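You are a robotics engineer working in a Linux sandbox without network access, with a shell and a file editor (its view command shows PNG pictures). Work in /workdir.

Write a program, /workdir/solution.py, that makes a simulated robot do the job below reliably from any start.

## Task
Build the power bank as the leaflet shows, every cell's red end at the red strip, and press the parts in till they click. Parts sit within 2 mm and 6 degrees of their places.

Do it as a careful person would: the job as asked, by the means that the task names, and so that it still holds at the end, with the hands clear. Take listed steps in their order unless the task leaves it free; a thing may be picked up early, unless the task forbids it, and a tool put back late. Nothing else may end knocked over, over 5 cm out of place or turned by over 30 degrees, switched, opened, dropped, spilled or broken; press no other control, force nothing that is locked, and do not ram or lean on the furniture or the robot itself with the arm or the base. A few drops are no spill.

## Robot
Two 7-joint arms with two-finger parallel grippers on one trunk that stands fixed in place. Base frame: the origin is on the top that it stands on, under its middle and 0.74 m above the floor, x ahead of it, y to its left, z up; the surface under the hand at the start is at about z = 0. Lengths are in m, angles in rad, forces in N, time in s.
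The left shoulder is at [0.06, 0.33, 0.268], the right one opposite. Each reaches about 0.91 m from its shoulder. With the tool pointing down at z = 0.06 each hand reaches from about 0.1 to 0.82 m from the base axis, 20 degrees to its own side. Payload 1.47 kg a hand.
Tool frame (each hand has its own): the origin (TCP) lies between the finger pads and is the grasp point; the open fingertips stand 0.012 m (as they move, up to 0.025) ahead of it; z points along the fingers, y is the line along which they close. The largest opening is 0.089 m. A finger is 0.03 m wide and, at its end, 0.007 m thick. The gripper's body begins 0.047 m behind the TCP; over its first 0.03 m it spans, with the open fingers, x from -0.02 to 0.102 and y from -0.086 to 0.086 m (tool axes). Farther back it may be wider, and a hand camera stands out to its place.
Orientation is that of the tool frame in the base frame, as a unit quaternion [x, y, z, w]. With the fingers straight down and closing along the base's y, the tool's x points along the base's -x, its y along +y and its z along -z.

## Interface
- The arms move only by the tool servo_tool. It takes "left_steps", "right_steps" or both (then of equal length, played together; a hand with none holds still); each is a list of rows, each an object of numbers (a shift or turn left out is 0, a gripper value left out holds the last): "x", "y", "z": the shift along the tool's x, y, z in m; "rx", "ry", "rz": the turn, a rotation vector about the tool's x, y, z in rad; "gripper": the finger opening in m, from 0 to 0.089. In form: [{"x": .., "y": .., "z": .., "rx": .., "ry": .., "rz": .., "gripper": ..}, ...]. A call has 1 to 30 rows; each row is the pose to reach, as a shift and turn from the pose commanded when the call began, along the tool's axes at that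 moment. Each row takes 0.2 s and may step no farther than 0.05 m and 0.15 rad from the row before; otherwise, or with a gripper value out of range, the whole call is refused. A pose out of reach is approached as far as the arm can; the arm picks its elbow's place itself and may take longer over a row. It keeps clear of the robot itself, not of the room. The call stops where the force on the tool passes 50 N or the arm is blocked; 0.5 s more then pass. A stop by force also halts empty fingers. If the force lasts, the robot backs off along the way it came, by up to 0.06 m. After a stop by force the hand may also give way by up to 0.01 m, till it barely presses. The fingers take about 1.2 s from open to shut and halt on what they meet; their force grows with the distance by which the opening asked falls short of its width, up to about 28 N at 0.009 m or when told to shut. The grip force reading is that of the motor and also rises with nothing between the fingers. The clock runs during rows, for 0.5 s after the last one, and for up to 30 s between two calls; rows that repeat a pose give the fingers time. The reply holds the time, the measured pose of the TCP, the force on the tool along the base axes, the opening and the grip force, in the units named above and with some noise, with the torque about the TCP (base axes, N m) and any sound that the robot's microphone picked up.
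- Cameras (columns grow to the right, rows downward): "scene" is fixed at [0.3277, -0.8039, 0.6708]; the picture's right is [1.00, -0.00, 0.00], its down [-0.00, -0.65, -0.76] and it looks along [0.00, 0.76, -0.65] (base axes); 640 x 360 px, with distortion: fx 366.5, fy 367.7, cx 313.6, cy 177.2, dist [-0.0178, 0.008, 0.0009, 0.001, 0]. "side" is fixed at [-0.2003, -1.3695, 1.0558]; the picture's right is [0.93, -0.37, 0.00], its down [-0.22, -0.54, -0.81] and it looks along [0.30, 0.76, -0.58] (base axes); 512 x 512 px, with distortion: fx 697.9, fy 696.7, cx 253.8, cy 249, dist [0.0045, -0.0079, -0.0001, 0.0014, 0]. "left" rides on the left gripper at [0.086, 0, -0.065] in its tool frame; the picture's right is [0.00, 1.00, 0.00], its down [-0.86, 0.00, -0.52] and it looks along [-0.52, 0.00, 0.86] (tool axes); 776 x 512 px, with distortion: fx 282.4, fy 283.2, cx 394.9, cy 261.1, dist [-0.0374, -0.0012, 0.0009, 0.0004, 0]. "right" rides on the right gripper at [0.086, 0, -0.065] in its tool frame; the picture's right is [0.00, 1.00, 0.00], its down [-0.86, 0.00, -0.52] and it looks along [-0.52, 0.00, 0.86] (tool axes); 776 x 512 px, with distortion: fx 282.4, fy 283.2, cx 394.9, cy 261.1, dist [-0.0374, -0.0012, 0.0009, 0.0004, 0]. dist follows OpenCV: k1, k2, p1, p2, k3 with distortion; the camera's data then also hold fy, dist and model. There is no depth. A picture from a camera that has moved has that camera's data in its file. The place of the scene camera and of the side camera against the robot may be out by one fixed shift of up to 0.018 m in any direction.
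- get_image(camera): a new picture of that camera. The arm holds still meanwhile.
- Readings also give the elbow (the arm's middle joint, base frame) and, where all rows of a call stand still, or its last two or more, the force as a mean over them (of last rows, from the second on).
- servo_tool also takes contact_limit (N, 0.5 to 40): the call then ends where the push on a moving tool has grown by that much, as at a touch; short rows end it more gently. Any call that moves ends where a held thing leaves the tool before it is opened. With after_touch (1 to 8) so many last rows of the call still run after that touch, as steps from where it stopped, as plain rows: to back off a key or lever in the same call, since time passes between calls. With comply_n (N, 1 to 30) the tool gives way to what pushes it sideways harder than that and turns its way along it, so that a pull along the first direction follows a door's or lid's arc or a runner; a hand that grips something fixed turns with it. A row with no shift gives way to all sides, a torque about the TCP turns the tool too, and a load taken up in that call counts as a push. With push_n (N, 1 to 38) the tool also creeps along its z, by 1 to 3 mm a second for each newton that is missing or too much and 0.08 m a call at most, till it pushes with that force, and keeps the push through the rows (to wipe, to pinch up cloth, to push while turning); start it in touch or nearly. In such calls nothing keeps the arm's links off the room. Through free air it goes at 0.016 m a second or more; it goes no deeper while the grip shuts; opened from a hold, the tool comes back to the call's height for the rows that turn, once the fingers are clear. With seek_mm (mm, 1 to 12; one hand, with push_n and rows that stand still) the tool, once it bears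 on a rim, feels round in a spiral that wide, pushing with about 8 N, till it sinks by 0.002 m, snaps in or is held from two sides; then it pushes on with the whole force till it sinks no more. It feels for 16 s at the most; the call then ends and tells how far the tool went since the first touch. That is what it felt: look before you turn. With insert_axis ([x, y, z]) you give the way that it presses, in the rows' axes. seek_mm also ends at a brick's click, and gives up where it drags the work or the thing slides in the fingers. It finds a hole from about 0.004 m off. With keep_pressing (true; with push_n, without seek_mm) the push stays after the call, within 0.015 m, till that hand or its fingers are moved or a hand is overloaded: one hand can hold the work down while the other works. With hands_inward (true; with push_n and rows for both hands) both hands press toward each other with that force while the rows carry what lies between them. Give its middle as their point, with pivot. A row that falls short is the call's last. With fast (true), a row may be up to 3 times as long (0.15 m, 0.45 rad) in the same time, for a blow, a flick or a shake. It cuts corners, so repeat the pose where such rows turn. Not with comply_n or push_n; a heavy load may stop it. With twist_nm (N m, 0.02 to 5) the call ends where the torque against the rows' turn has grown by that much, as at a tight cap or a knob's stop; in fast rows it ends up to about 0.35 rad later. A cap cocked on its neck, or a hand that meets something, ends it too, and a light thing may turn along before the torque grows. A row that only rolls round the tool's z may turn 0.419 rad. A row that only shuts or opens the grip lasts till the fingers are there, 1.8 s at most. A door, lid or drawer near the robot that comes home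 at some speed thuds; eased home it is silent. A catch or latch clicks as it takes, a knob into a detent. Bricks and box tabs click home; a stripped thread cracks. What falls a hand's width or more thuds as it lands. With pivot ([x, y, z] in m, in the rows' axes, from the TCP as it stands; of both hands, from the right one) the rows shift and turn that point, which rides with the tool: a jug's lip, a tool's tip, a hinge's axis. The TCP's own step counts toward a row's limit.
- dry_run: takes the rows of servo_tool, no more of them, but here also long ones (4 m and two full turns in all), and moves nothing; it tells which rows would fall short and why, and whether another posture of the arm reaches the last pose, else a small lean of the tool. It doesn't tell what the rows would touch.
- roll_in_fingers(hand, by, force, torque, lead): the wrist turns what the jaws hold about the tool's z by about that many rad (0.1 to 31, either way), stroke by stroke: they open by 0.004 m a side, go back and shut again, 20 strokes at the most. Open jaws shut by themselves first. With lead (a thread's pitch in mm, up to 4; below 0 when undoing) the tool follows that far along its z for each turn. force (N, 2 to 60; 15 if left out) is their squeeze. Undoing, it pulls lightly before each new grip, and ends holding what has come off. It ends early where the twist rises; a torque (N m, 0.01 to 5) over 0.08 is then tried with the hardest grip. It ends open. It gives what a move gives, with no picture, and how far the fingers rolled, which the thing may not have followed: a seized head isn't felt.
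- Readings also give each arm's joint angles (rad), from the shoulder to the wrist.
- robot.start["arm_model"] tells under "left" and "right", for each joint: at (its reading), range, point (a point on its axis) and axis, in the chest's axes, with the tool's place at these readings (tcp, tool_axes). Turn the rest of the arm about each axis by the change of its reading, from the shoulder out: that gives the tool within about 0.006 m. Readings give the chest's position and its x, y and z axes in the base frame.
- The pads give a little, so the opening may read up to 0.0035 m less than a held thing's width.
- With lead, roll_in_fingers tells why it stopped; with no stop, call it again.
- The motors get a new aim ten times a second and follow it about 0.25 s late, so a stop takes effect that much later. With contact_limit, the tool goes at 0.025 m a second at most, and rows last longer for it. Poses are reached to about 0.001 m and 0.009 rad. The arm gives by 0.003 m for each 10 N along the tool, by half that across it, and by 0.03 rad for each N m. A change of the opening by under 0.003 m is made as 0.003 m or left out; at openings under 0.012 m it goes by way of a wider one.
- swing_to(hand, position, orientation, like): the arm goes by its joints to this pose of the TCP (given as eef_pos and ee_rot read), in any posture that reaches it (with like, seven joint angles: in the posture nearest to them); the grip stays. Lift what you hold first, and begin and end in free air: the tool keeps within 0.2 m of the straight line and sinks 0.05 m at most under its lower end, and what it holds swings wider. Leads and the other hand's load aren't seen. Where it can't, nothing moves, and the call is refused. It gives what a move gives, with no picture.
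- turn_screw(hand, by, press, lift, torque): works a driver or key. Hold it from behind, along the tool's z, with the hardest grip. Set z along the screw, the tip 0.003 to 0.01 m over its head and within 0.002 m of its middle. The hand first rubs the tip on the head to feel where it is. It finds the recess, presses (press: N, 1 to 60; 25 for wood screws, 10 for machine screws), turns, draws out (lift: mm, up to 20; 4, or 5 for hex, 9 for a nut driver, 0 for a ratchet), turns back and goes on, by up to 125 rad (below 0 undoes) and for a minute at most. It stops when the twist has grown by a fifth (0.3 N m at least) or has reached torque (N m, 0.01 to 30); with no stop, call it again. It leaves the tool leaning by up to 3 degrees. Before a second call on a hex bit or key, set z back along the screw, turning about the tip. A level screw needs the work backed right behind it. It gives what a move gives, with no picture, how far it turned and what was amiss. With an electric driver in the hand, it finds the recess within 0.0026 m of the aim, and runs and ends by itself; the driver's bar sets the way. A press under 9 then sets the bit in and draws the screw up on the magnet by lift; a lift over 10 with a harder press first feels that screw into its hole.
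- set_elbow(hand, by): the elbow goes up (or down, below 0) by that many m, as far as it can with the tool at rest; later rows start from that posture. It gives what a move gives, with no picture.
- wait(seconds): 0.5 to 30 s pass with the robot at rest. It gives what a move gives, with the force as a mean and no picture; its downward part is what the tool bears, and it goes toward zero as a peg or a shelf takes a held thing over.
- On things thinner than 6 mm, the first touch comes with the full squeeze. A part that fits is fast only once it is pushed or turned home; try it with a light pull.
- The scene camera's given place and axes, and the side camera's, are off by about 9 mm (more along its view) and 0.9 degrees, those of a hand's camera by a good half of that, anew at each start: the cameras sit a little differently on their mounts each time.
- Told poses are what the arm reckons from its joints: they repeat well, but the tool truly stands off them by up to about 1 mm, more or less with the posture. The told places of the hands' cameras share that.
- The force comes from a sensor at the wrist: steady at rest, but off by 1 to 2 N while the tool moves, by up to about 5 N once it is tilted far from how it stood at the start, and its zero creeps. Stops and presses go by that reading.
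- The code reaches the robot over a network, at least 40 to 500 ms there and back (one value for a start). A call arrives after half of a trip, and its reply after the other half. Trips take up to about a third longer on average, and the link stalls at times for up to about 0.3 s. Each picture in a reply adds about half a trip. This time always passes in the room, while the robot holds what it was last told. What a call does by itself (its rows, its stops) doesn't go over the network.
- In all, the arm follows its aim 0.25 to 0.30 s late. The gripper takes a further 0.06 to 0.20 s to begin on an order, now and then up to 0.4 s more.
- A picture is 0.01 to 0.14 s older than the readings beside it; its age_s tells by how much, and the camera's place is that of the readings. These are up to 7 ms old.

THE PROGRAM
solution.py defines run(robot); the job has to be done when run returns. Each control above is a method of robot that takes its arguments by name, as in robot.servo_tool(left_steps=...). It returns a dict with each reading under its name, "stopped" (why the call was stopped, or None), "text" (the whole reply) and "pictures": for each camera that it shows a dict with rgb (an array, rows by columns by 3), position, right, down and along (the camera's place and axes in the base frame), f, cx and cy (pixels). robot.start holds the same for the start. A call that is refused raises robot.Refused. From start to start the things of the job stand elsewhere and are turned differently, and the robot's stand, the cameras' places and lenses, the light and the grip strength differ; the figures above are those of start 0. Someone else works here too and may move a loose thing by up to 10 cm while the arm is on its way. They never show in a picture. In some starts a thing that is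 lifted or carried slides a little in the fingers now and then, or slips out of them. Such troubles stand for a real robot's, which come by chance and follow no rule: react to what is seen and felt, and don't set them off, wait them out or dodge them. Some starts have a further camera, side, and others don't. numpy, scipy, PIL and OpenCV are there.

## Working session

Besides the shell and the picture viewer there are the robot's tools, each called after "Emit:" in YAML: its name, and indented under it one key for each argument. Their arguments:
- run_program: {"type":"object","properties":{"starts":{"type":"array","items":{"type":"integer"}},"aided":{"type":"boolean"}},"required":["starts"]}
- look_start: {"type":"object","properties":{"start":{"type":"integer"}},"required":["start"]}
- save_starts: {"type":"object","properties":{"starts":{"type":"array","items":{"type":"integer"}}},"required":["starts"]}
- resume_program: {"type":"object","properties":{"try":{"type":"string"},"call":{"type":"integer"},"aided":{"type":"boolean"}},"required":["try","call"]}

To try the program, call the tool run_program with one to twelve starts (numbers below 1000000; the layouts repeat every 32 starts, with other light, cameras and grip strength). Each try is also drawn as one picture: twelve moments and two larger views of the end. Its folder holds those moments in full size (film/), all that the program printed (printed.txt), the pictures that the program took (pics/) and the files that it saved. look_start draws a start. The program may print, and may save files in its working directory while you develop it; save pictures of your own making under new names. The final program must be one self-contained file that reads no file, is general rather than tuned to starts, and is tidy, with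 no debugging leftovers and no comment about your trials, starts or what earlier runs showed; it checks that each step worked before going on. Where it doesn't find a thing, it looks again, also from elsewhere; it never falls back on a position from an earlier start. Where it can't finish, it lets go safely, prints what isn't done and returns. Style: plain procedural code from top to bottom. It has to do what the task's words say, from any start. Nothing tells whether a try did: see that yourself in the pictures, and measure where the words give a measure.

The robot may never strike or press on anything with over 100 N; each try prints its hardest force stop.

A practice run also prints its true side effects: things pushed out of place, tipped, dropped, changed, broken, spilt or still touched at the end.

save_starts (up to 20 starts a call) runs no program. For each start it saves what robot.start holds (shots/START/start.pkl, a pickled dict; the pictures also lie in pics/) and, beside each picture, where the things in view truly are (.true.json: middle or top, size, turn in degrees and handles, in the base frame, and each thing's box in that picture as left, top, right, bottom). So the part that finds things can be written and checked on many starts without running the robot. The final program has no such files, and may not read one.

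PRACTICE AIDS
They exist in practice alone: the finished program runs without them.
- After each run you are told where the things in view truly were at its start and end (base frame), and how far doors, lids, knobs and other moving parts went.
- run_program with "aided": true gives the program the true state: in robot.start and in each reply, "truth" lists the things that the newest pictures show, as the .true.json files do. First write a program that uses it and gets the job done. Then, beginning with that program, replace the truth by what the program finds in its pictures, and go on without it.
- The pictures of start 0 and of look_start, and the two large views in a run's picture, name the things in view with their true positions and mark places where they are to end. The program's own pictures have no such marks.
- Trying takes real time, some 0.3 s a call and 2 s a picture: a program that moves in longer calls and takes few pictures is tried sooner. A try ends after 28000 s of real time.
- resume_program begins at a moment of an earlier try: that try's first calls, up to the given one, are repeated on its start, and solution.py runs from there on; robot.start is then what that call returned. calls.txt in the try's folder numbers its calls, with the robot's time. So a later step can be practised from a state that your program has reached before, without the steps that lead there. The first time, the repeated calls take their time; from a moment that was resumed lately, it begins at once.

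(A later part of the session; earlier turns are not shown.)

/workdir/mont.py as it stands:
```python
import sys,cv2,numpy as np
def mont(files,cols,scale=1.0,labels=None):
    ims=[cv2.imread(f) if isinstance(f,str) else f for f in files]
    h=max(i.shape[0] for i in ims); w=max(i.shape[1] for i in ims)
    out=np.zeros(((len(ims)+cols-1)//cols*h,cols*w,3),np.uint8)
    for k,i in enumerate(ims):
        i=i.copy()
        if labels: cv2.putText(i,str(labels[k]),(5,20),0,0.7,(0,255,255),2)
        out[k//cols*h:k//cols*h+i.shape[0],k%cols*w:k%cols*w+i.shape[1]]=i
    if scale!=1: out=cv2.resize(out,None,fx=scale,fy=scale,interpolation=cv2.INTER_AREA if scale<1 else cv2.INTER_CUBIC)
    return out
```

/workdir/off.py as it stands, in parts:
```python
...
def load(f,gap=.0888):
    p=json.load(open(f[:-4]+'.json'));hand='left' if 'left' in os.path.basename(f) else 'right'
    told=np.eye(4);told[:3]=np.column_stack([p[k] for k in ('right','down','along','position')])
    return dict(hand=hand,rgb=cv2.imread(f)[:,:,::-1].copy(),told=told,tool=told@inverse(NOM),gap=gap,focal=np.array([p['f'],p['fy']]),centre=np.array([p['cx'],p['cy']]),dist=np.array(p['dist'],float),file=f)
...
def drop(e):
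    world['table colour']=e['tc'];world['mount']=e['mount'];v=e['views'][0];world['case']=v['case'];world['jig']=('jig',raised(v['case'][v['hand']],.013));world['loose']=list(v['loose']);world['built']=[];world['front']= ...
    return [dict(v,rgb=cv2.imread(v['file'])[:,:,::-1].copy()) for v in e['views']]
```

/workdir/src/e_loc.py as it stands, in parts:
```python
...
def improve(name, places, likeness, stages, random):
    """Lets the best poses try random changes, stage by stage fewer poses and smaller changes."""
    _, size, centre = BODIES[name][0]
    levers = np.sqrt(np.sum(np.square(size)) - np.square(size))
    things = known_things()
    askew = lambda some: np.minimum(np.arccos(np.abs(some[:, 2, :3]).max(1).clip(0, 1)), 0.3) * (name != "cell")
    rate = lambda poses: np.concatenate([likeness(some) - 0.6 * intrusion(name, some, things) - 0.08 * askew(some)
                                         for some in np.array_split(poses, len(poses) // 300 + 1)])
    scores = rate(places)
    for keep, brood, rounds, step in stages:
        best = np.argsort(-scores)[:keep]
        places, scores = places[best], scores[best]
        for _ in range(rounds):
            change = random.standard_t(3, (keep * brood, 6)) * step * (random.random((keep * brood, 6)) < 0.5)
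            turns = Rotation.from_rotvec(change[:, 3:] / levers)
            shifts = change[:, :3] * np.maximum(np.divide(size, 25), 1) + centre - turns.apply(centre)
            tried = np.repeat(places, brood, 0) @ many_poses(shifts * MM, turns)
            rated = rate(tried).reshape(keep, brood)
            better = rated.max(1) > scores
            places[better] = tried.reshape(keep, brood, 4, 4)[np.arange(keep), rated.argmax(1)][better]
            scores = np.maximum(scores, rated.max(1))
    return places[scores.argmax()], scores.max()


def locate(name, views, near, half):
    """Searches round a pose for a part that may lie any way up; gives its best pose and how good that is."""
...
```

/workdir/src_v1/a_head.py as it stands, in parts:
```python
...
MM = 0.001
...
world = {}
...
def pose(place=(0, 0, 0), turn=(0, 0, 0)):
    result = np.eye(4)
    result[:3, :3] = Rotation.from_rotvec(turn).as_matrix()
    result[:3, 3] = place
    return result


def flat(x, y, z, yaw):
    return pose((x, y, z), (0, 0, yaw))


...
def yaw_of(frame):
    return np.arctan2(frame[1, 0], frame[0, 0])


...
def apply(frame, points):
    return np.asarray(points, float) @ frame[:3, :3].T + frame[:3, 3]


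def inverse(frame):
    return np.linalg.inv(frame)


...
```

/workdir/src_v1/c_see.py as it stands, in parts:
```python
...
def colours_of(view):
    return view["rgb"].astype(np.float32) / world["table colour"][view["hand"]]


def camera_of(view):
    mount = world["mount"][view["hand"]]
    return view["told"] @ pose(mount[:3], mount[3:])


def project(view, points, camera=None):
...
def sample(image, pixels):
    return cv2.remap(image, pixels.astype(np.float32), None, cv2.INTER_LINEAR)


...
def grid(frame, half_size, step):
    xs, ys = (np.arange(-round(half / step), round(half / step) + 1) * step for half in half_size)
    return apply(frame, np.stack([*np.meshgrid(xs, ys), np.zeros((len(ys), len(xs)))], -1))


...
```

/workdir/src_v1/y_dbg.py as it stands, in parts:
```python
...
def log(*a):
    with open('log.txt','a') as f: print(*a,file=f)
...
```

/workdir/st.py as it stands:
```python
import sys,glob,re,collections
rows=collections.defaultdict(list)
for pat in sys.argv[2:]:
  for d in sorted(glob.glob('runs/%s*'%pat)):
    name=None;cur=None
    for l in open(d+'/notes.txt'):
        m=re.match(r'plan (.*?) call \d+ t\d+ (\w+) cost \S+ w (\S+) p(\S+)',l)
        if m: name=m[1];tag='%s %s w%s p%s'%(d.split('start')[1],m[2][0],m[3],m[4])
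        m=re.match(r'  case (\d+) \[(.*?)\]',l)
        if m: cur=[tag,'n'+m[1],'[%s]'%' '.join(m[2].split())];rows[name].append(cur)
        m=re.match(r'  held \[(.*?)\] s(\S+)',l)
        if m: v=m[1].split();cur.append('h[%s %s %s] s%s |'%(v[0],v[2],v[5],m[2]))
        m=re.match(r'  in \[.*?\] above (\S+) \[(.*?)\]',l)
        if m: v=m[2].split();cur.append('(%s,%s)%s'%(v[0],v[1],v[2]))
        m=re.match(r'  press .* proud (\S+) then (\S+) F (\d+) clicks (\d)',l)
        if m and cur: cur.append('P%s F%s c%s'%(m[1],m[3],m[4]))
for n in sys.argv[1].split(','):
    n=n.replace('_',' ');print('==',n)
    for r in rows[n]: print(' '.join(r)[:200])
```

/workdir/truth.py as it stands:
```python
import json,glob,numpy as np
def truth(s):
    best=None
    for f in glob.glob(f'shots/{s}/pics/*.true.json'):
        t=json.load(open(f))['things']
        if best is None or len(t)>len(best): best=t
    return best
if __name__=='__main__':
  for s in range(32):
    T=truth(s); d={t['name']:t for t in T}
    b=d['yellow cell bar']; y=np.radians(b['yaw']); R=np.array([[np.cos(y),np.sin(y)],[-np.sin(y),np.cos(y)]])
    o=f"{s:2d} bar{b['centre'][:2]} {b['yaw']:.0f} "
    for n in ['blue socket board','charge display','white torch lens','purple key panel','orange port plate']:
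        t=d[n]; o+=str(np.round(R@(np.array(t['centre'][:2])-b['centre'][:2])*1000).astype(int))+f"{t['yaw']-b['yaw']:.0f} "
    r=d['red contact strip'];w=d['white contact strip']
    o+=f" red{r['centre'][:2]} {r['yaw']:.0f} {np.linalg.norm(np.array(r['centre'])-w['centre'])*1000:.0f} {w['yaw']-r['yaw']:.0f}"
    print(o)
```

```bash
cd /workdir; export OMP_NUM_THREADS=1; sed -i 's/- 0.08 \* askew(some)/- 0.17 * askew(some)/' src/e_loc.py; python3 tl.py display,lens,board | sed 's/err //; s/yaw //; s/tilt //; s/\.0,/,/; s/  */ /g' > /tmp/a.txt & cat > tf.py <<'E'
from off import *
D=pickle.load(open('drops.pkl','rb'));ims=[];lab=[]
for i,e in enumerate(D):
    if 'strip' not in e['name']: continue
    name=e['name'];V=drop(e);P,s=locate(name,V,flat(*e['at'],yaw_of(world['jig'][1])),.15);out=[]
    for side in (-1,1):
        face=P@pose((0,side*2*MM,-8.5*MM),(-side*np.pi/2,0,0))
        eyes=[apply(inverse(face),camera_of(v)[:3,3]) for v in V];k=int(np.argmax([q[2]/np.linalg.norm(q) for q in eyes]));c=eyes[k][2]/np.linalg.norm(eyes[k])
        im=sample(colours_of(V[k]),project(V[k],grid(face,(.085,.010),.00025)))
        b=np.log(sample(colours_of(V[k]),project(V[k],grid(face,(.075,.004),.0005))).mean(-1)+.1)
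        t=np.abs(b-cv2.blur(b,(15,1))).mean()
        ims.append((np.clip(im*.7,0,1)**.7*255).astype(np.uint8)[...,::-1]*(c>.15));lab.append('%d %+d c%.2f t%.0f'%(i,side,c,t*1000))
cv2.imwrite('v/m1.png',mont(ims,2,1,lab))
E
python3 tf.py; wait; cat /tmp/a.txt
```

```text
2 board s0.59 [-1. 1.3 -3.2] -89 25 (-90, 25) 5s BAD
3 display s0.86 [0.2 0.4 1.1] 76 179 (76, 180) 4s 
4 lens s0.76 [-0.2 0.7 0.9] -96 180 (-96, 0) 3s 
12 board s0.64 [ 1.4 1.1 -1.8] -127 8 (-127, 13) 5s 
13 display s0.76 [ 1.6 -0.3 0.6] -4 180 (-5, 180) 4s 
15 lens s0.78 [1. 0.6 1.9] 88 90 (-92, 90) 3s 
23 board s0.71 [ 0.2 -0.4 -4. ] -113 0 (-113, 0) 5s BAD
24 display s0.69 [-1.1 -0.5 -0.9] -118 8 (-117, 0) 4s 
26 lens s0.74 [-1.6 0.2 -0.1] 119 90 (-61, 90) 3s 
34 board s0.68 [-0.3 -0.1 -2.9] -81 18 (-81, 19) 5s 
35 display s0.74 [ 0.3 1. -0.2] -49 82 (-50, 82) 4s 
37 lens s0.65 [ 34.5 103.9 30.7] 91 8 (6, 90) 3s BAD
45 board s0.75 [ 0.1 -0.6 -4.8] -103 0 (-103, 0) 5s BAD
46 display s0.75 [ 0.9 0.1 -0.1] -92 0 (-93, 8) 3s 
48 lens s0.93 [ 0.5 -0.4 1.3] -134 79 (-133, 102) 3s 
56 board s0.71 [-0.5 -1.1 -3.7] -91 0 (-91, 8) 5s BAD
57 display s0.84 [ 0.8 -0.2 0.6] 80 14 (79, 12) 4s 
59 lens s0.72 [ 0.2 -0.3 0.3] -35 179 (-35, 0) 3s 
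```

View /workdir/v/m1.png

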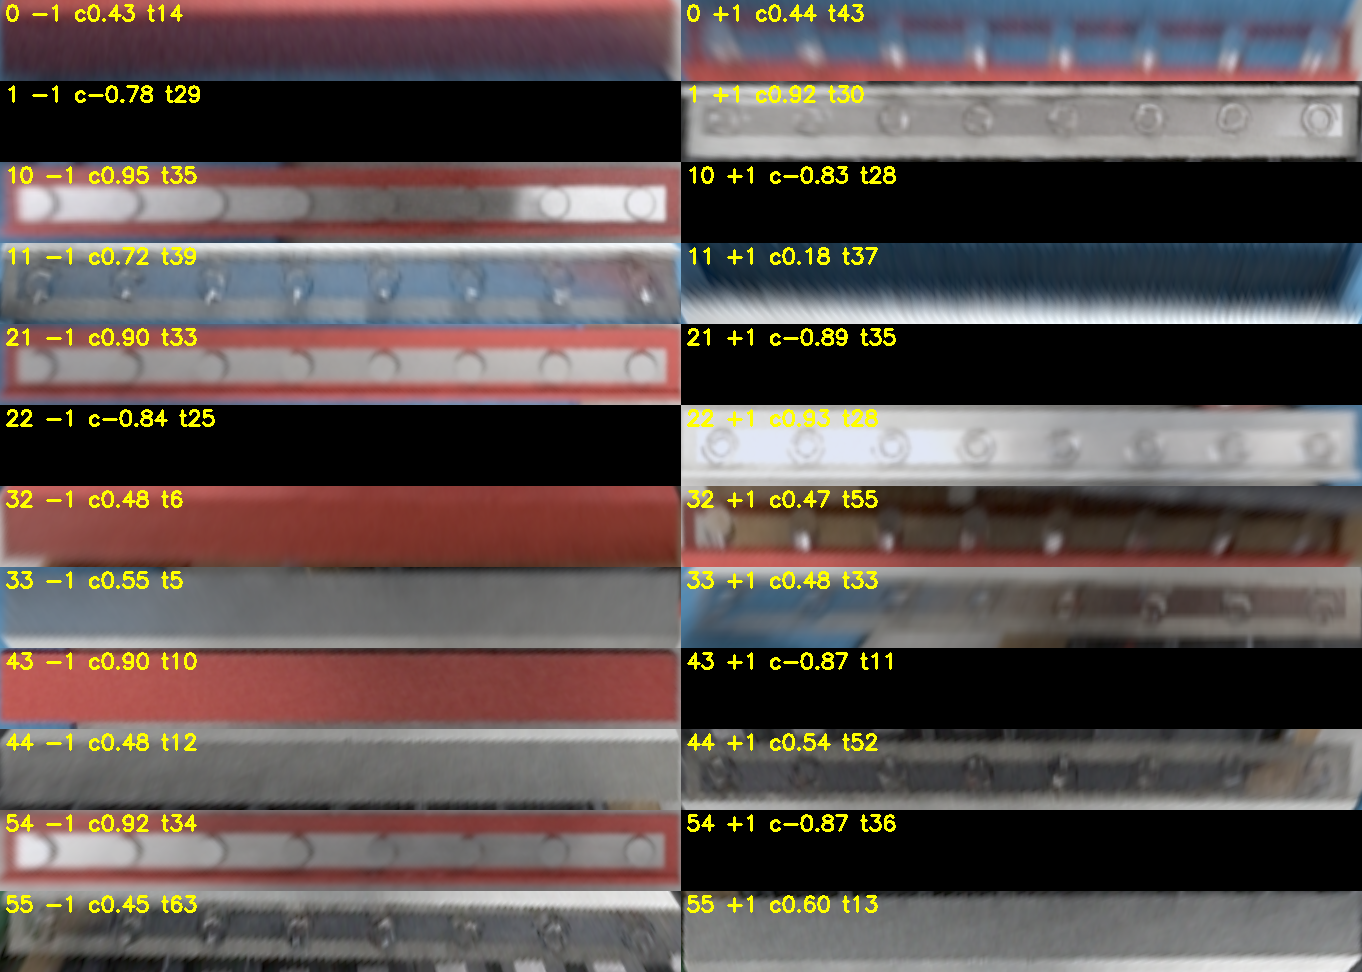

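```bash
cd /workdir; python3 st.py red_strip,white_strip,board,display,cover 024 026 | cut -c1-150; python3 st.py plate,lens,key,bar 026 | cut -c1-120
```

```text
== red strip
0 l w4 p0 n14 [0.2 0.5 0.1 0.] h[-0.2 -0.1 -0.] s1.00 | (0.1,0.4)4.8 P0.1 F10 c0
23 r w4 p0 n14 [-0.3 -0.2 -0. -0.] h[0.1 -0.3 -0.] s0.94 | (-0.7,0.2)11. (0.4,0.8)4.5 P0.0 F10 c0
30 l w4 p0 n14 [0.7 0.1 0.1 -0.] h[-0.8 0.1 0.3] s1.00 | (-0.1,0.6)4.7 P0.4 F10 c0
9 r w4 p0 n14 [0.6 0.4 -0.2 -0.] h[0.6 -0. 0.2] s1.00 | (-0.2,0.2)14.5 (0.1,-0.4)4.6 P0.2 F10 c0
1 l w4 p0 n12 [-0.2 -0.1 0.1 -0.] h[0.3 0.4 -0.] s0.52 | (-0.1,0.9)13.9 (-0.1,-0.4)3.9 P-0.2 F10 c0
10 l w4 p0 n15 [-0.3 0.3 -0.1 0.1] h[0.8 0.3 0.] s0.50 | (0.2,0.2)13.7 (0.2,0.)13.8 (0.4,1.3)13.7 (-1.4,-0.7)13.5 (0.9,0.6)13.5 (0.1,-1.5)9.7 (-0.2,-2
10 l w4 p0 n14 [-0.2 -0.4 -0.2 -0.2] h[0.2 0.8 -0.4] s0.75 | (0.4,-0.3)4. P-0.1 F10 c0
11 r w4 p0 n12 [-0.1 0. 0.1 -0.1] h[0.2 0.1 -0.2] s1.00 | (-0.8,0.5)10.8 (0.4,0.3)9.3 (0.3,-0.5)9.6 (1.,0.4)5.4 P-0.2 F10 c0
12 l w4 p0 n13 [0.1 -0. -0. 0.1] h[0.5 0.3 0.2] s0.87 | (0.2,0.4)5.3 P-0.2 F10 c0
13 l w4 p0 n15 [0.3 0.5 -0.3 0.] h[-0.3 1.2 0.7] s0.92 | (0.3,0.6)15.4 (-0.,-0.5)7.3 P0.6 F10 c0
14 r w4 p0 n15 [-0.1 0.2 0.2 -0.] h[0.1 0.4 0.2] s1.00 | (-0.2,1.)14.8 (0.1,1.)14.9 (0.1,-0.4)5.7 P-0.2 F10 c0
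2 l w4 p0 n14 [0.1 -0.3 0.4 0.] h[-0.7 0. 0.1] s0.88 | (0.3,0.5)4. P-0.3 F10 c0
3 l w4 p0 n12 [0. 0.3 -0. 0.1] h[-0.3 0.5 0.1] s1.00 | (0.,0.2)6.2 P-0.7 F10 c0
4 l w4 p0 n13 [-0.1 0.1 0.1 -0.] h[-0. -0. -0.5] s0.61 | (0.3,1.)15.1 (-0.1,0.2)14.2 (0.6,1.)14.8 (-0.6,0.2)14.7 (1.2,0.4)14.7 (0.4,-1.)14.3 (0.8,1.5)
4 l w4 p0 n14 [-0. 0.3 -0. 0.1] h[-0. -0. -0.5] s0.61 | (0.3,0.6)15. (0.3,-0.7)14.7 (0.1,0.9)15. (-1.,0.4)15. (1.1,0.6)15.3 (0.1,-1.3)13.8 (0.7,2.2)15
4 l w4 p0 n13 [0.2 -0.2 -0. -0.1] h[-0. 0. -0.4] s0.61 | (0.4,0.)14.8 (-0.1,-0.4)13.5 (0.2,0.7)15.3 (-0.5,-0.4)14. (0.7,-0.2)14. (0.4,-0.8)13.8 (0.2,2
4 l w4 p0 n13 [-0.1 0. -0.1 0.] h[-1.2 -0.1 -0.4] s0.79 | (0.3,-0.5)3.6 P-0.3 F10 c0
5 l w4 p0 n14 [-0.4 0.1 -0. 0.] h[0.4 -0.1 -0.4] s1.00 | (0.1,0.2)4. P-0.1 F10 c0
6 l w4 p0 n8 [-0. 0. 0.1 0.] h[0.6 0.5 0.] s1.00 | (-0.1,-0.1)4.4 P-0.7 F10 c0
8 r w4 p0 n15 [-0.1 -0.1 0.2 -0.1] h[0.5 -0.6 0.] s1.00 | (-0.2,-0.2)11.5 (-0.,0.9)11.1 (0.1,0.1)10.7 (0.8,-0.2)3.4 P-0.1 F10 c0
== white strip
0 l w4 p0 n14 [-0. -0. 0.1 -0.1] h[-0.3 -0.1 0.1] s0.89 | (-0.4,0.4)4.9 P-0.1 F10 c0
23 l w4 p0 n15 [-0.3 0. 0.1 0.] h[0.5 0.3 -0.4] s0.78 | (-0.3,-0.4)4. P-0.3 F10 c0
30 l w4 p0 n15 [-0.7 -0.1 -0. 0.] h[-0.5 0.4 0.3] s0.91 | (-0.2,0.4)5.1 P0.1 F10 c0
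9 r w4 p0 n16 [-1. -0.1 0.2 -0.] h[-0.1 1.1 0.3] s0.95 | (-0.1,-0.2)5.7 P0.3 F10 c0
1 l w4 p-1 n15 [0.5 -0. 0.3 -0.] h[-3.8 0.3 -0.1] s0.46 | (0.2,-0.1)9.7 (-1.1,-0.4)14.1 (-0.,1.1)11. (-0.3,0.)10.8 (1.2,0.3)10.5 (-0.1,-1.1)14. (-0.3,
1 l w4 p-1 n15 [-0. -0.3 0.3 0.] h[-2.2 0.2 -0.2] s0.48 | (-0.5,0.1)10.6 (0.6,-0.5)13.8 (0.2,0.4)11.4 (-0.9,0.4)10.6 (1.,0.7)10. (-0.1,-1.5)14.2 (0.1,
1 l w4 p-1 n14 [0.3 0.1 0.4 -0.] h[-3.1 0.2 0.] s0.43 | (0.,-0.1)11. (0.,-0.5)14. (0.2,1.)10.9 (-0.7,0.1)10.3 (0.8,0.3)10.2 (-0.1,-1.5)14.5 (-0.1,1.5)
10 l w4 p-1 n13 [0.7 0.3 -0.1 0.] h[0.7 0.4 -0.4] s0.75 | (0.3,-0.4)10.5 (0.2,-0.5)10.8 (-0.2,1.1)11.7 (-0.4,0.1)11.9 (0.6,0.4)11.8 (0.4,-1.)4.6 P-0.4
11 l w4 p0 n14 [-0.7 0.7 0.7 0.2] h[-0.4 0.7 -0.2] s0.78 | (0.3,0.1)5.7 P-0.1 F10 c0
12 l w4 p0 n13 [-0.1 0.1 0.1 -0.1] h[-0.5 0.4 0.1] s1.00 | (0.2,0.4)4. P-0.2 F10 c0
13 l w4 p0 n15 [-0.8 0.1 0.3 -0.1] h[0.2 0.3 0.4] s0.91 | (-0.4,0.1)10.5 (-0.,-0.4)4.9 P0.4 F10 c0
14 r w4 p0 n15 [-0.5 0.2 0.2 0.] h[-0.1 0.7 0.] s0.96 | (0.3,-0.7)10.8 (-0.5,0.2)11.8 (0.3,-0.3)10.4 (0.7,-0.)10.7 (-1.,0.4)11.5 (-0.2,1.6)11.6 (0.2,-
14 r w4 p0 n15 [0.2 -0.7 0.2 0.1] h[0.4 0.1 0.] s0.96 | (0.6,0.)5.5 P-0.2 F10 c0
2 l w4 p0 n14 [0.2 0.3 0.2 -0.1] h[-0.9 -0.1 0.2] s0.96 | (0.4,0.6)11. (-0.,-0.1)11.8 (0.2,0.8)11.1 (-0.8,0.3)4.4 P-0.4 F10 c0
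3 l w4 p0 n13 [0.3 -0.4 0.2 -0.2] h[0.4 1. -0.1] s0.75 | (0.1,0.4)10.1 (0.,0.4)8.7 (0.2,0.5)5.9 P-0.6 F10 c0
4 l w4 p0 n15 [0.6 -0.1 0.6 -0.] h[-4.6 3. 0.3] s0.61 | (0.,-0.1)9.7 (-0.1,-0.5)9.6 (-0.5,0.)13.2 (-0.8,0.8)11.7 (1.4,-0.4)10.9 (-0.,-1.3)9.7 (0.1,2.)
4 l w4 p0 n16 [-0.3 -0.5 0.3 -0.] h[0.1 0.9 -0.3] s0.74 | (-0.7,0.)10.4 (-0.1,-0.6)5. P-0.3 F10 c0
5 l w4 p0 n15 [0.8 0.1 0.2 -0.1] h[0.1 -0. -0.4] s0.89 | (0.5,0.7)4. P-0.1 F10 c0
6 l w4 p0 n15 [0. -0.1 0.2 -0.1] h[-0.1 0.3 -0.] s0.94 | (0.1,0.3)5. P-0.2 F10 c0
8 r w4 p0 n15 [0.1 0.2 0. 0.1] h[0.3 0.2 0.] s0.95 | (0.4,-0.4)6.3 P-0.2 F10 c0
== board
0 r w39 p1 n1 [-0.3 0.7 0. 0.] h[0.4 -0.7 0.] s1.00 | (0.1,0.5)9.5 (0.2,0.4)1.5 P1.0 F22 c1
23 r w39 p-1 n2 [0.4 -0.1 -0. 0.1] h[0.2 0.1 -0.] s0.96 | (-0.,0.3)1.6 P1.0 F14 c1
30 r w39 p-1 n12 [0.2 -0.6 -0.2 0.] h[-0.1 0.3 -0.1] s1.00 | (0.,0.)1.3 P1.0 F14 c1
9 r w39 p0 n12 [0.4 -0.3 0.1 0.] h[-0. 0.8 0.] s1.00 | (0.,-0.)1.6 P1.4 F22 c1
10 l w39 p-1 n10 [-0.3 0.4 -0.2 0.1] h[0. 0.2 0.] s1.00 | (0.5,0.3)4.1 (0.2,-0.7)1.1 P1.1 F22 c1
11 r w39 p1 n2 [0.2 0.2 0. 0.1] h[0.8 1.1 0.] s0.96 | (-0.1,0.1)12. (0.6,1.2)11.6 (-0.2,-0.4)12.1 (0.5,-0.1)4.2 (0.2,0.2)4.1 (0.8,-0.5)4.2 (1.8,-0.2)5
11 r w39 p1 n2 [0.2 0.7 -0. -0.7] h[0.5 0.6 -0.] s1.00 | (-0.5,0.7)12.9 (-0.2,0.8)13.1 (-0.4,-0.6)12.8 (1.1,-0.1)12.6 (-0.6,-0.4)13.1 (-0.4,1.1)13.1 (
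11 r w39 p1 n2 [-0.2 -0.7 0.1 0.7] h[0.2 0.8 -0.] s1.00 | (0.,0.4)14. (-0.3,0.7)13.7 (-0.1,-0.5)13.9 (0.5,0.1)13.6 (-1.1,0.6)13.9 (-0.3,1.6)13.7 (0.1,
11 r w39 p1 n2 [-0.2 -0.1 0. -0.] h[0.4 1.2 -0.] s1.00 | (0.4,0.1)2.1 P0.8 F14 c1
12 r w39 p0 n3 [-1.1 -0.1 0. -0.2] h[0.5 -0.4 -0.1] s1.00 | (0.3,0.1)11.7 (-0.2,1.)11.8 (-0.3,-0.4)11.6 (0.6,-0.1)11.9 (-1.6,0.4)11.8 (-0.2,1.8)11.7 (
13 l w39 p0 n2 [0.8 -1.9 -0. 0.1] h[0.5 0.3 0.] s0.93 | (0.3,0.1)2.6 P1.8 F22 c1
14 r w39 p0 n2 [0.1 -0.1 -0. 0.] h[0.6 0.3 0.] s1.00 | (0.,0.3)1.1 P1.0 F14 c1
2 r w39 p1 n2 [0.2 -0.3 0. 0.] h[0.2 -0.5 0.] s1.00 | (-0.6,0.1)2.8 P0.9 F14 c1
3 r w39 p0 n1 [0.6 0.3 0.1 -1.1] h[0.5 -0.2 -0.] s0.96 | (-0.2,-0.7)1.5 P0.7 F14 c1
4 r w39 p-1 n12 [0.8 0.9 -0.2 0.1] h[0.1 0.9 -0.] s1.00 | (-0.3,0.5)2.2 P1.0 F14 c1
5 l w39 p0 n12 [-0.2 0.9 -0.1 0.1] h[-0.1 -0.3 -0.1] s1.00 | (-0.8,-0.2)4.4 (0.5,-1.1)4.5 (0.3,0.3)1.1 P1.2 F14 c1
6 l w39 p0 n1 [-0.2 0.1 0. 0.] h[0. 0.3 0.] s1.00 | (0.3,-0.2)4.8 (-0.2,1.2)1.2 P0.4 F22 c1
8 r w39 p1 n2 [-0.5 0.8 0. 0.1] h[0.4 -0.2 0.] s0.96 | (-0.1,-0.1)1.1 P0.9 F14 c1
== display
0 r w28 p1 n1 [-0.2 0.5 0. 0.] h[0.7 -7.5 0.1] s0.38 | (-0.6,-0.)0.7 P1.1 F30 c0
30 r w28 p-1 n18 [-0.2 0.1 -0.1 0.] h[-0.4 0.2 0.] s0.63 | (-0.1,-0.2)1.4 P30.0 F0 c0
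9 r w28 p0 n12 [-0. -0.3 0. -0.] h[0. 1.3 0.] s0.59 | (-0.,-0.)0.5 P1.7 F22 c1
10 l w28 p-1 n11 [0.3 0.3 -0.2 0.] h[-0.3 0.7 0.1] s0.70 | (-0.5,-0.1)1.5 P1.5 F22 c1
11 r w28 p1 n2 [0. -0.1 -0. 0.] h[-0. 0.5 0.] s0.39 | (0.3,-0.1)0.9 P1.1 F14 c1
13 r w28 p1 n2 [-0.2 1.2 -0.1 -0.9] h[0.1 -0.4 0.] s0.42 | (-0.1,-0.)2. P1.2 F22 c1
14 r w28 p0 n2 [0.2 0.1 0. -0.1] h[-0.1 0.4 -0.] s0.60 | (0.2,-0.2)1. P1.2 F22 c1
2 r w28 p1 n2 [-0. 0. -0. -0.1] h[0.1 -0.1 -0.1] s0.62 | (-0.2,0.1)1.5 P1.1 F22 c1
3 r w28 p1 n0 [0. 0. 0. 0.] h[5. -2. 0.] s0.42 | (0.1,-0.5)3.4 (-0.1,1.3)2.8 P1.4 F30 c0
4 r w28 p1 n2 [-0.5 -0.1 0. -0.1] h[0.5 2.6 0.1] s0.75 | (0.1,0.1)2.1 P1.1 F14 c1
5 r w28 p0 n10 [0.4 0.5 -0. -0.] h[0.1 1.4 -0.] s0.63 | (-0.9,0.1)1.5 P1.3 F22 c1
6 l w28 p0 n1 [0.1 0.3 0. 0.] h[0.2 0.2 -0.] s0.65 | (0.6,0.5)1.7 P0.7 F30 c0
8 r w28 p1 n2 [0.1 -0.2 -0. -0.1] h[0.2 -0.3 0.] s0.54 | (0.2,0.)1.2 P1.2 F14 c1
== cover
9 r w16 p0 n0 [0. -0. 0. 0.] h[-0.4 -1.4 0.2] s0.75 | (-0.1,-0.3)2.3 P1.3 F22 c1
10 l w16 p0 n0 [0. 0. 0. 0.] h[0.3 0.7 -0.2] s1.00 | (0.4,-0.1)4.9 (-0.5,1.)6.6 (0.1,-0.7)4.5 (0.8,-0.3)2.4 P1.3 F22 c1
13 l w16 p-1 n0 [0. 0. 0. 0.] h[1.1 0.5 0.8] s0.93 | (-0.2,0.5)2.8 P2.0 F22 c1
14 r w16 p0 n0 [0. 0. 0. 0.] h[0. -0.9 0.] s0.97 | (0.4,0.2)4.5 (-0.1,0.3)4.8 (0.3,-0.1)1.8 P1.0 F22 c1
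2 r w16 p1 n0 [0. 0. 0. 0.] h[0.2 0.6 0.] s1.00 | (0.,0.3)1.8 P0.8 F30 c1
8 r w16 p0 n0 [0. -0. 0. -0.] h[-2.3 -1.1 -0.1] s0.71 | (-0.1,0.2)3. P1.2 F22 c1
== plate
10 l w3 p0 n7 [0. 0.5 -0. -0.1] h[0.3 0.2 0.] s0.50 | (0.4,0.2)12.8 (-0.1,-0.1)13.2 (0.3,0.2)13.4 (-0.2,0.5)13.7 (-0.2,-
11 r w3 p1 n14 [0.5 0.2 0.8 0.] h[-0.6 1.5 -0.1] s1.00 | (0.4,-0.3)5.8 P-0.3 F10 c0
13 r w3 p1 n16 [-0.1 -1. 0.8 0.9] h[-0.6 0.3 -0.1] s0.64 | (0.1,-0.4)5.2 P-0.1 F10 c0
14 r w3 p0 n6 [0.1 0.4 -0. 0.] h[-0.2 1.1 -0.] s1.00 | (0.3,0.3)11.9 (-0.8,0.5)13.4 (0.8,0.2)5.5 P-0.3 F10 c0
2 r w3 p1 n16 [-0.5 -0. 0.1 0.2] h[0.7 -0. 0.1] s0.67 | (0.2,0.2)4.5 P-0.3 F10 c0
4 r w3 p1 n15 [-0.6 0. 0.2 0.1] h[-0.1 0.1 -0.] s0.50 | (0.4,-0.4)4. P-0.5 F10 c0
5 r w3 p1 n5 [-0.8 -0. -0.1 0.] h[-0.3 1.6 -0.] s0.58 | (0.2,0.4)5.7 P-0.4 F10 c0
6 r w3 p0 n4 [0.2 0.7 0. -0.1] h[0.4 1. -0.1] s1.00 | (-0.,0.4)7.2 P-0.1 F10 c0
8 r w3 p1 n15 [0.1 0.3 0.4 0.] h[-0.7 -0.2 -0.1] s0.50 | (0.2,0.2)4.6 P-0.1 F10 c0
== lens
10 l w4 p0 n2 [-0.4 -0.7 0. 0.3] h[-0.2 2.8 -0.] s0.43 | (0.1,-0.)14.3 (0.5,1.5)14.3 (0.4,-0.7)12.9 (1.,-0.6)3.2 P0.3 F1
11 r w4 p1 n3 [-0.4 -0.2 0.2 0.3] h[-0.1 0.6 -0.] s1.00 | (0.4,-0.6)4.1 P-0.4 F10 c0
13 r w4 p1 n3 [-0.6 -0.3 0.2 0.5] h[-0.1 0.7 -0.] s0.50 | (0.4,0.5)13.4 (0.2,0.3)13.3 (-0.2,-0.8)2.4 P-0.2 F10 c0
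14 r w4 p1 n2 [-0.6 -0.6 0.2 0.5] h[-0.2 1.1 0.] s0.38 | (-0.,-0.4)3.7 P-0.2 F10 c0
2 r w4 p1 n3 [0.5 -0.3 0.1 0.1] h[-0. 0.2 -0.] s0.50 | (0.1,-0.2)2.7 P-0.3 F10 c0
4 r w4 p1 n4 [0.6 -0.7 0. 0.1] h[-0.2 4.7 -0.] s0.29 | (-0.1,-0.1)3.2 P-0.1 F10 c0
5 r w4 p1 n3 [-0.1 -0.6 0.3 0.4] h[0. 0. -0.] s0.25 | (-0.,-0.)2.9 P-0.2 F10 c0
6 r w4 p0 n4 [-0.4 0.2 -0. -0.3] h[0. -0. 0.] s0.25 | (0.3,-0.4)4.9 P-0.2 F10 c0
8 r w4 p1 n3 [-0.6 -0.6 0.2 0.4] h[-0. -0. 0.] s0.00 | (0.2,-0.1)2.9 P0.0 F10 c0
== key
10 l w4 p0 n1 [-0.1 -0.4 0. -0.] h[-0.2 3.6 0.] s0.29 | (0.6,0.6)13.9 (0.3,1.4)13.7 (-0.1,-0.3)2.8 P-0.1 F10 c0
11 r w4 p1 n2 [-1.3 1.2 0.1 -1.4] h[-0.2 3.8 -0.] s0.14 | (0.7,-0.3)7.7 (-0.5,0.7)13.4 (-0.2,-0.7)13.3 (0.9,0.1)3. P-0.1
13 r w4 p1 n1 [0.9 -0.3 -0. -0.] h[-0. 0. -0.] s0.00 | (0.,0.9)13.2 (-0.2,1.1)13.4 (0.7,-0.3)3.5 P0.1 F10 c0
14 r w4 p1 n1 [1.3 -0.2 -0. -0.] h[0. -0. -0.] s0.00 | (0.4,-0.5)3.9 P-0.2 F10 c0
2 r w4 p1 n2 [-0.9 1.5 0. -1.3] h[0. -0. 0.] s0.00 | (-0.1,-0.1)2.5 P-0.2 F10 c0
4 r w4 p1 n2 [-0.9 1. 0. -0.7] h[0. 0. -0.] s0.00 | (0.3,0.6)3.2 P-0.5 F10 c0
5 r w4 p-1 n9 [0.2 0.9 -0.2 -0.4] h[0.1 1.3 -0.] s0.50 | (-0.,0.2)3.2 P-0.4 F10 c0
6 r w4 p1 n1 [-0.4 -0.8 0. -0.] h[-0. -0. 0.] s0.00 | (-0.3,-0.1)3. P-0.1 F10 c0
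8 r w4 p1 n2 [-0.4 0.8 -0. -1.3] h[-0.1 2.3 0.] s0.25 | (-0.2,0.5)13.9 (-0.2,0.2)13.8 (0.8,-0.1)3.5 P-0.1 F10 c0
== bar
10 l w18 p0 n4 [0.2 -1. 0.2 0.] h[-0.3 1.3 -0.7] s1.00 | (0.2,-0.4)3.3 P1.1 F22 c1
13 r w18 p0 n2 [0.7 -0. 0.1 -0.5] h[0.3 1.6 -0.1] s1.00 | (-0.2,0.1)4.2 P1.0 F22 c1
14 r w18 p0 n4 [0.1 0.1 0.1 -0.] h[1. 1.7 0.1] s1.00 | (0.3,0.5)2.7 P0.9 F14 c1
2 r w18 p1 n4 [0. 0.2 -0. -0.2] h[0.1 0.8 0.1] s1.00 | (0.2,0.2)2.7 P0.9 F22 c1
8 r w18 p0 n4 [-0.3 -0.1 0.4 -0.] h[0.1 1.4 0.] s1.00 | (-0.5,0.6)3.2 P1.2 F22 c1
```

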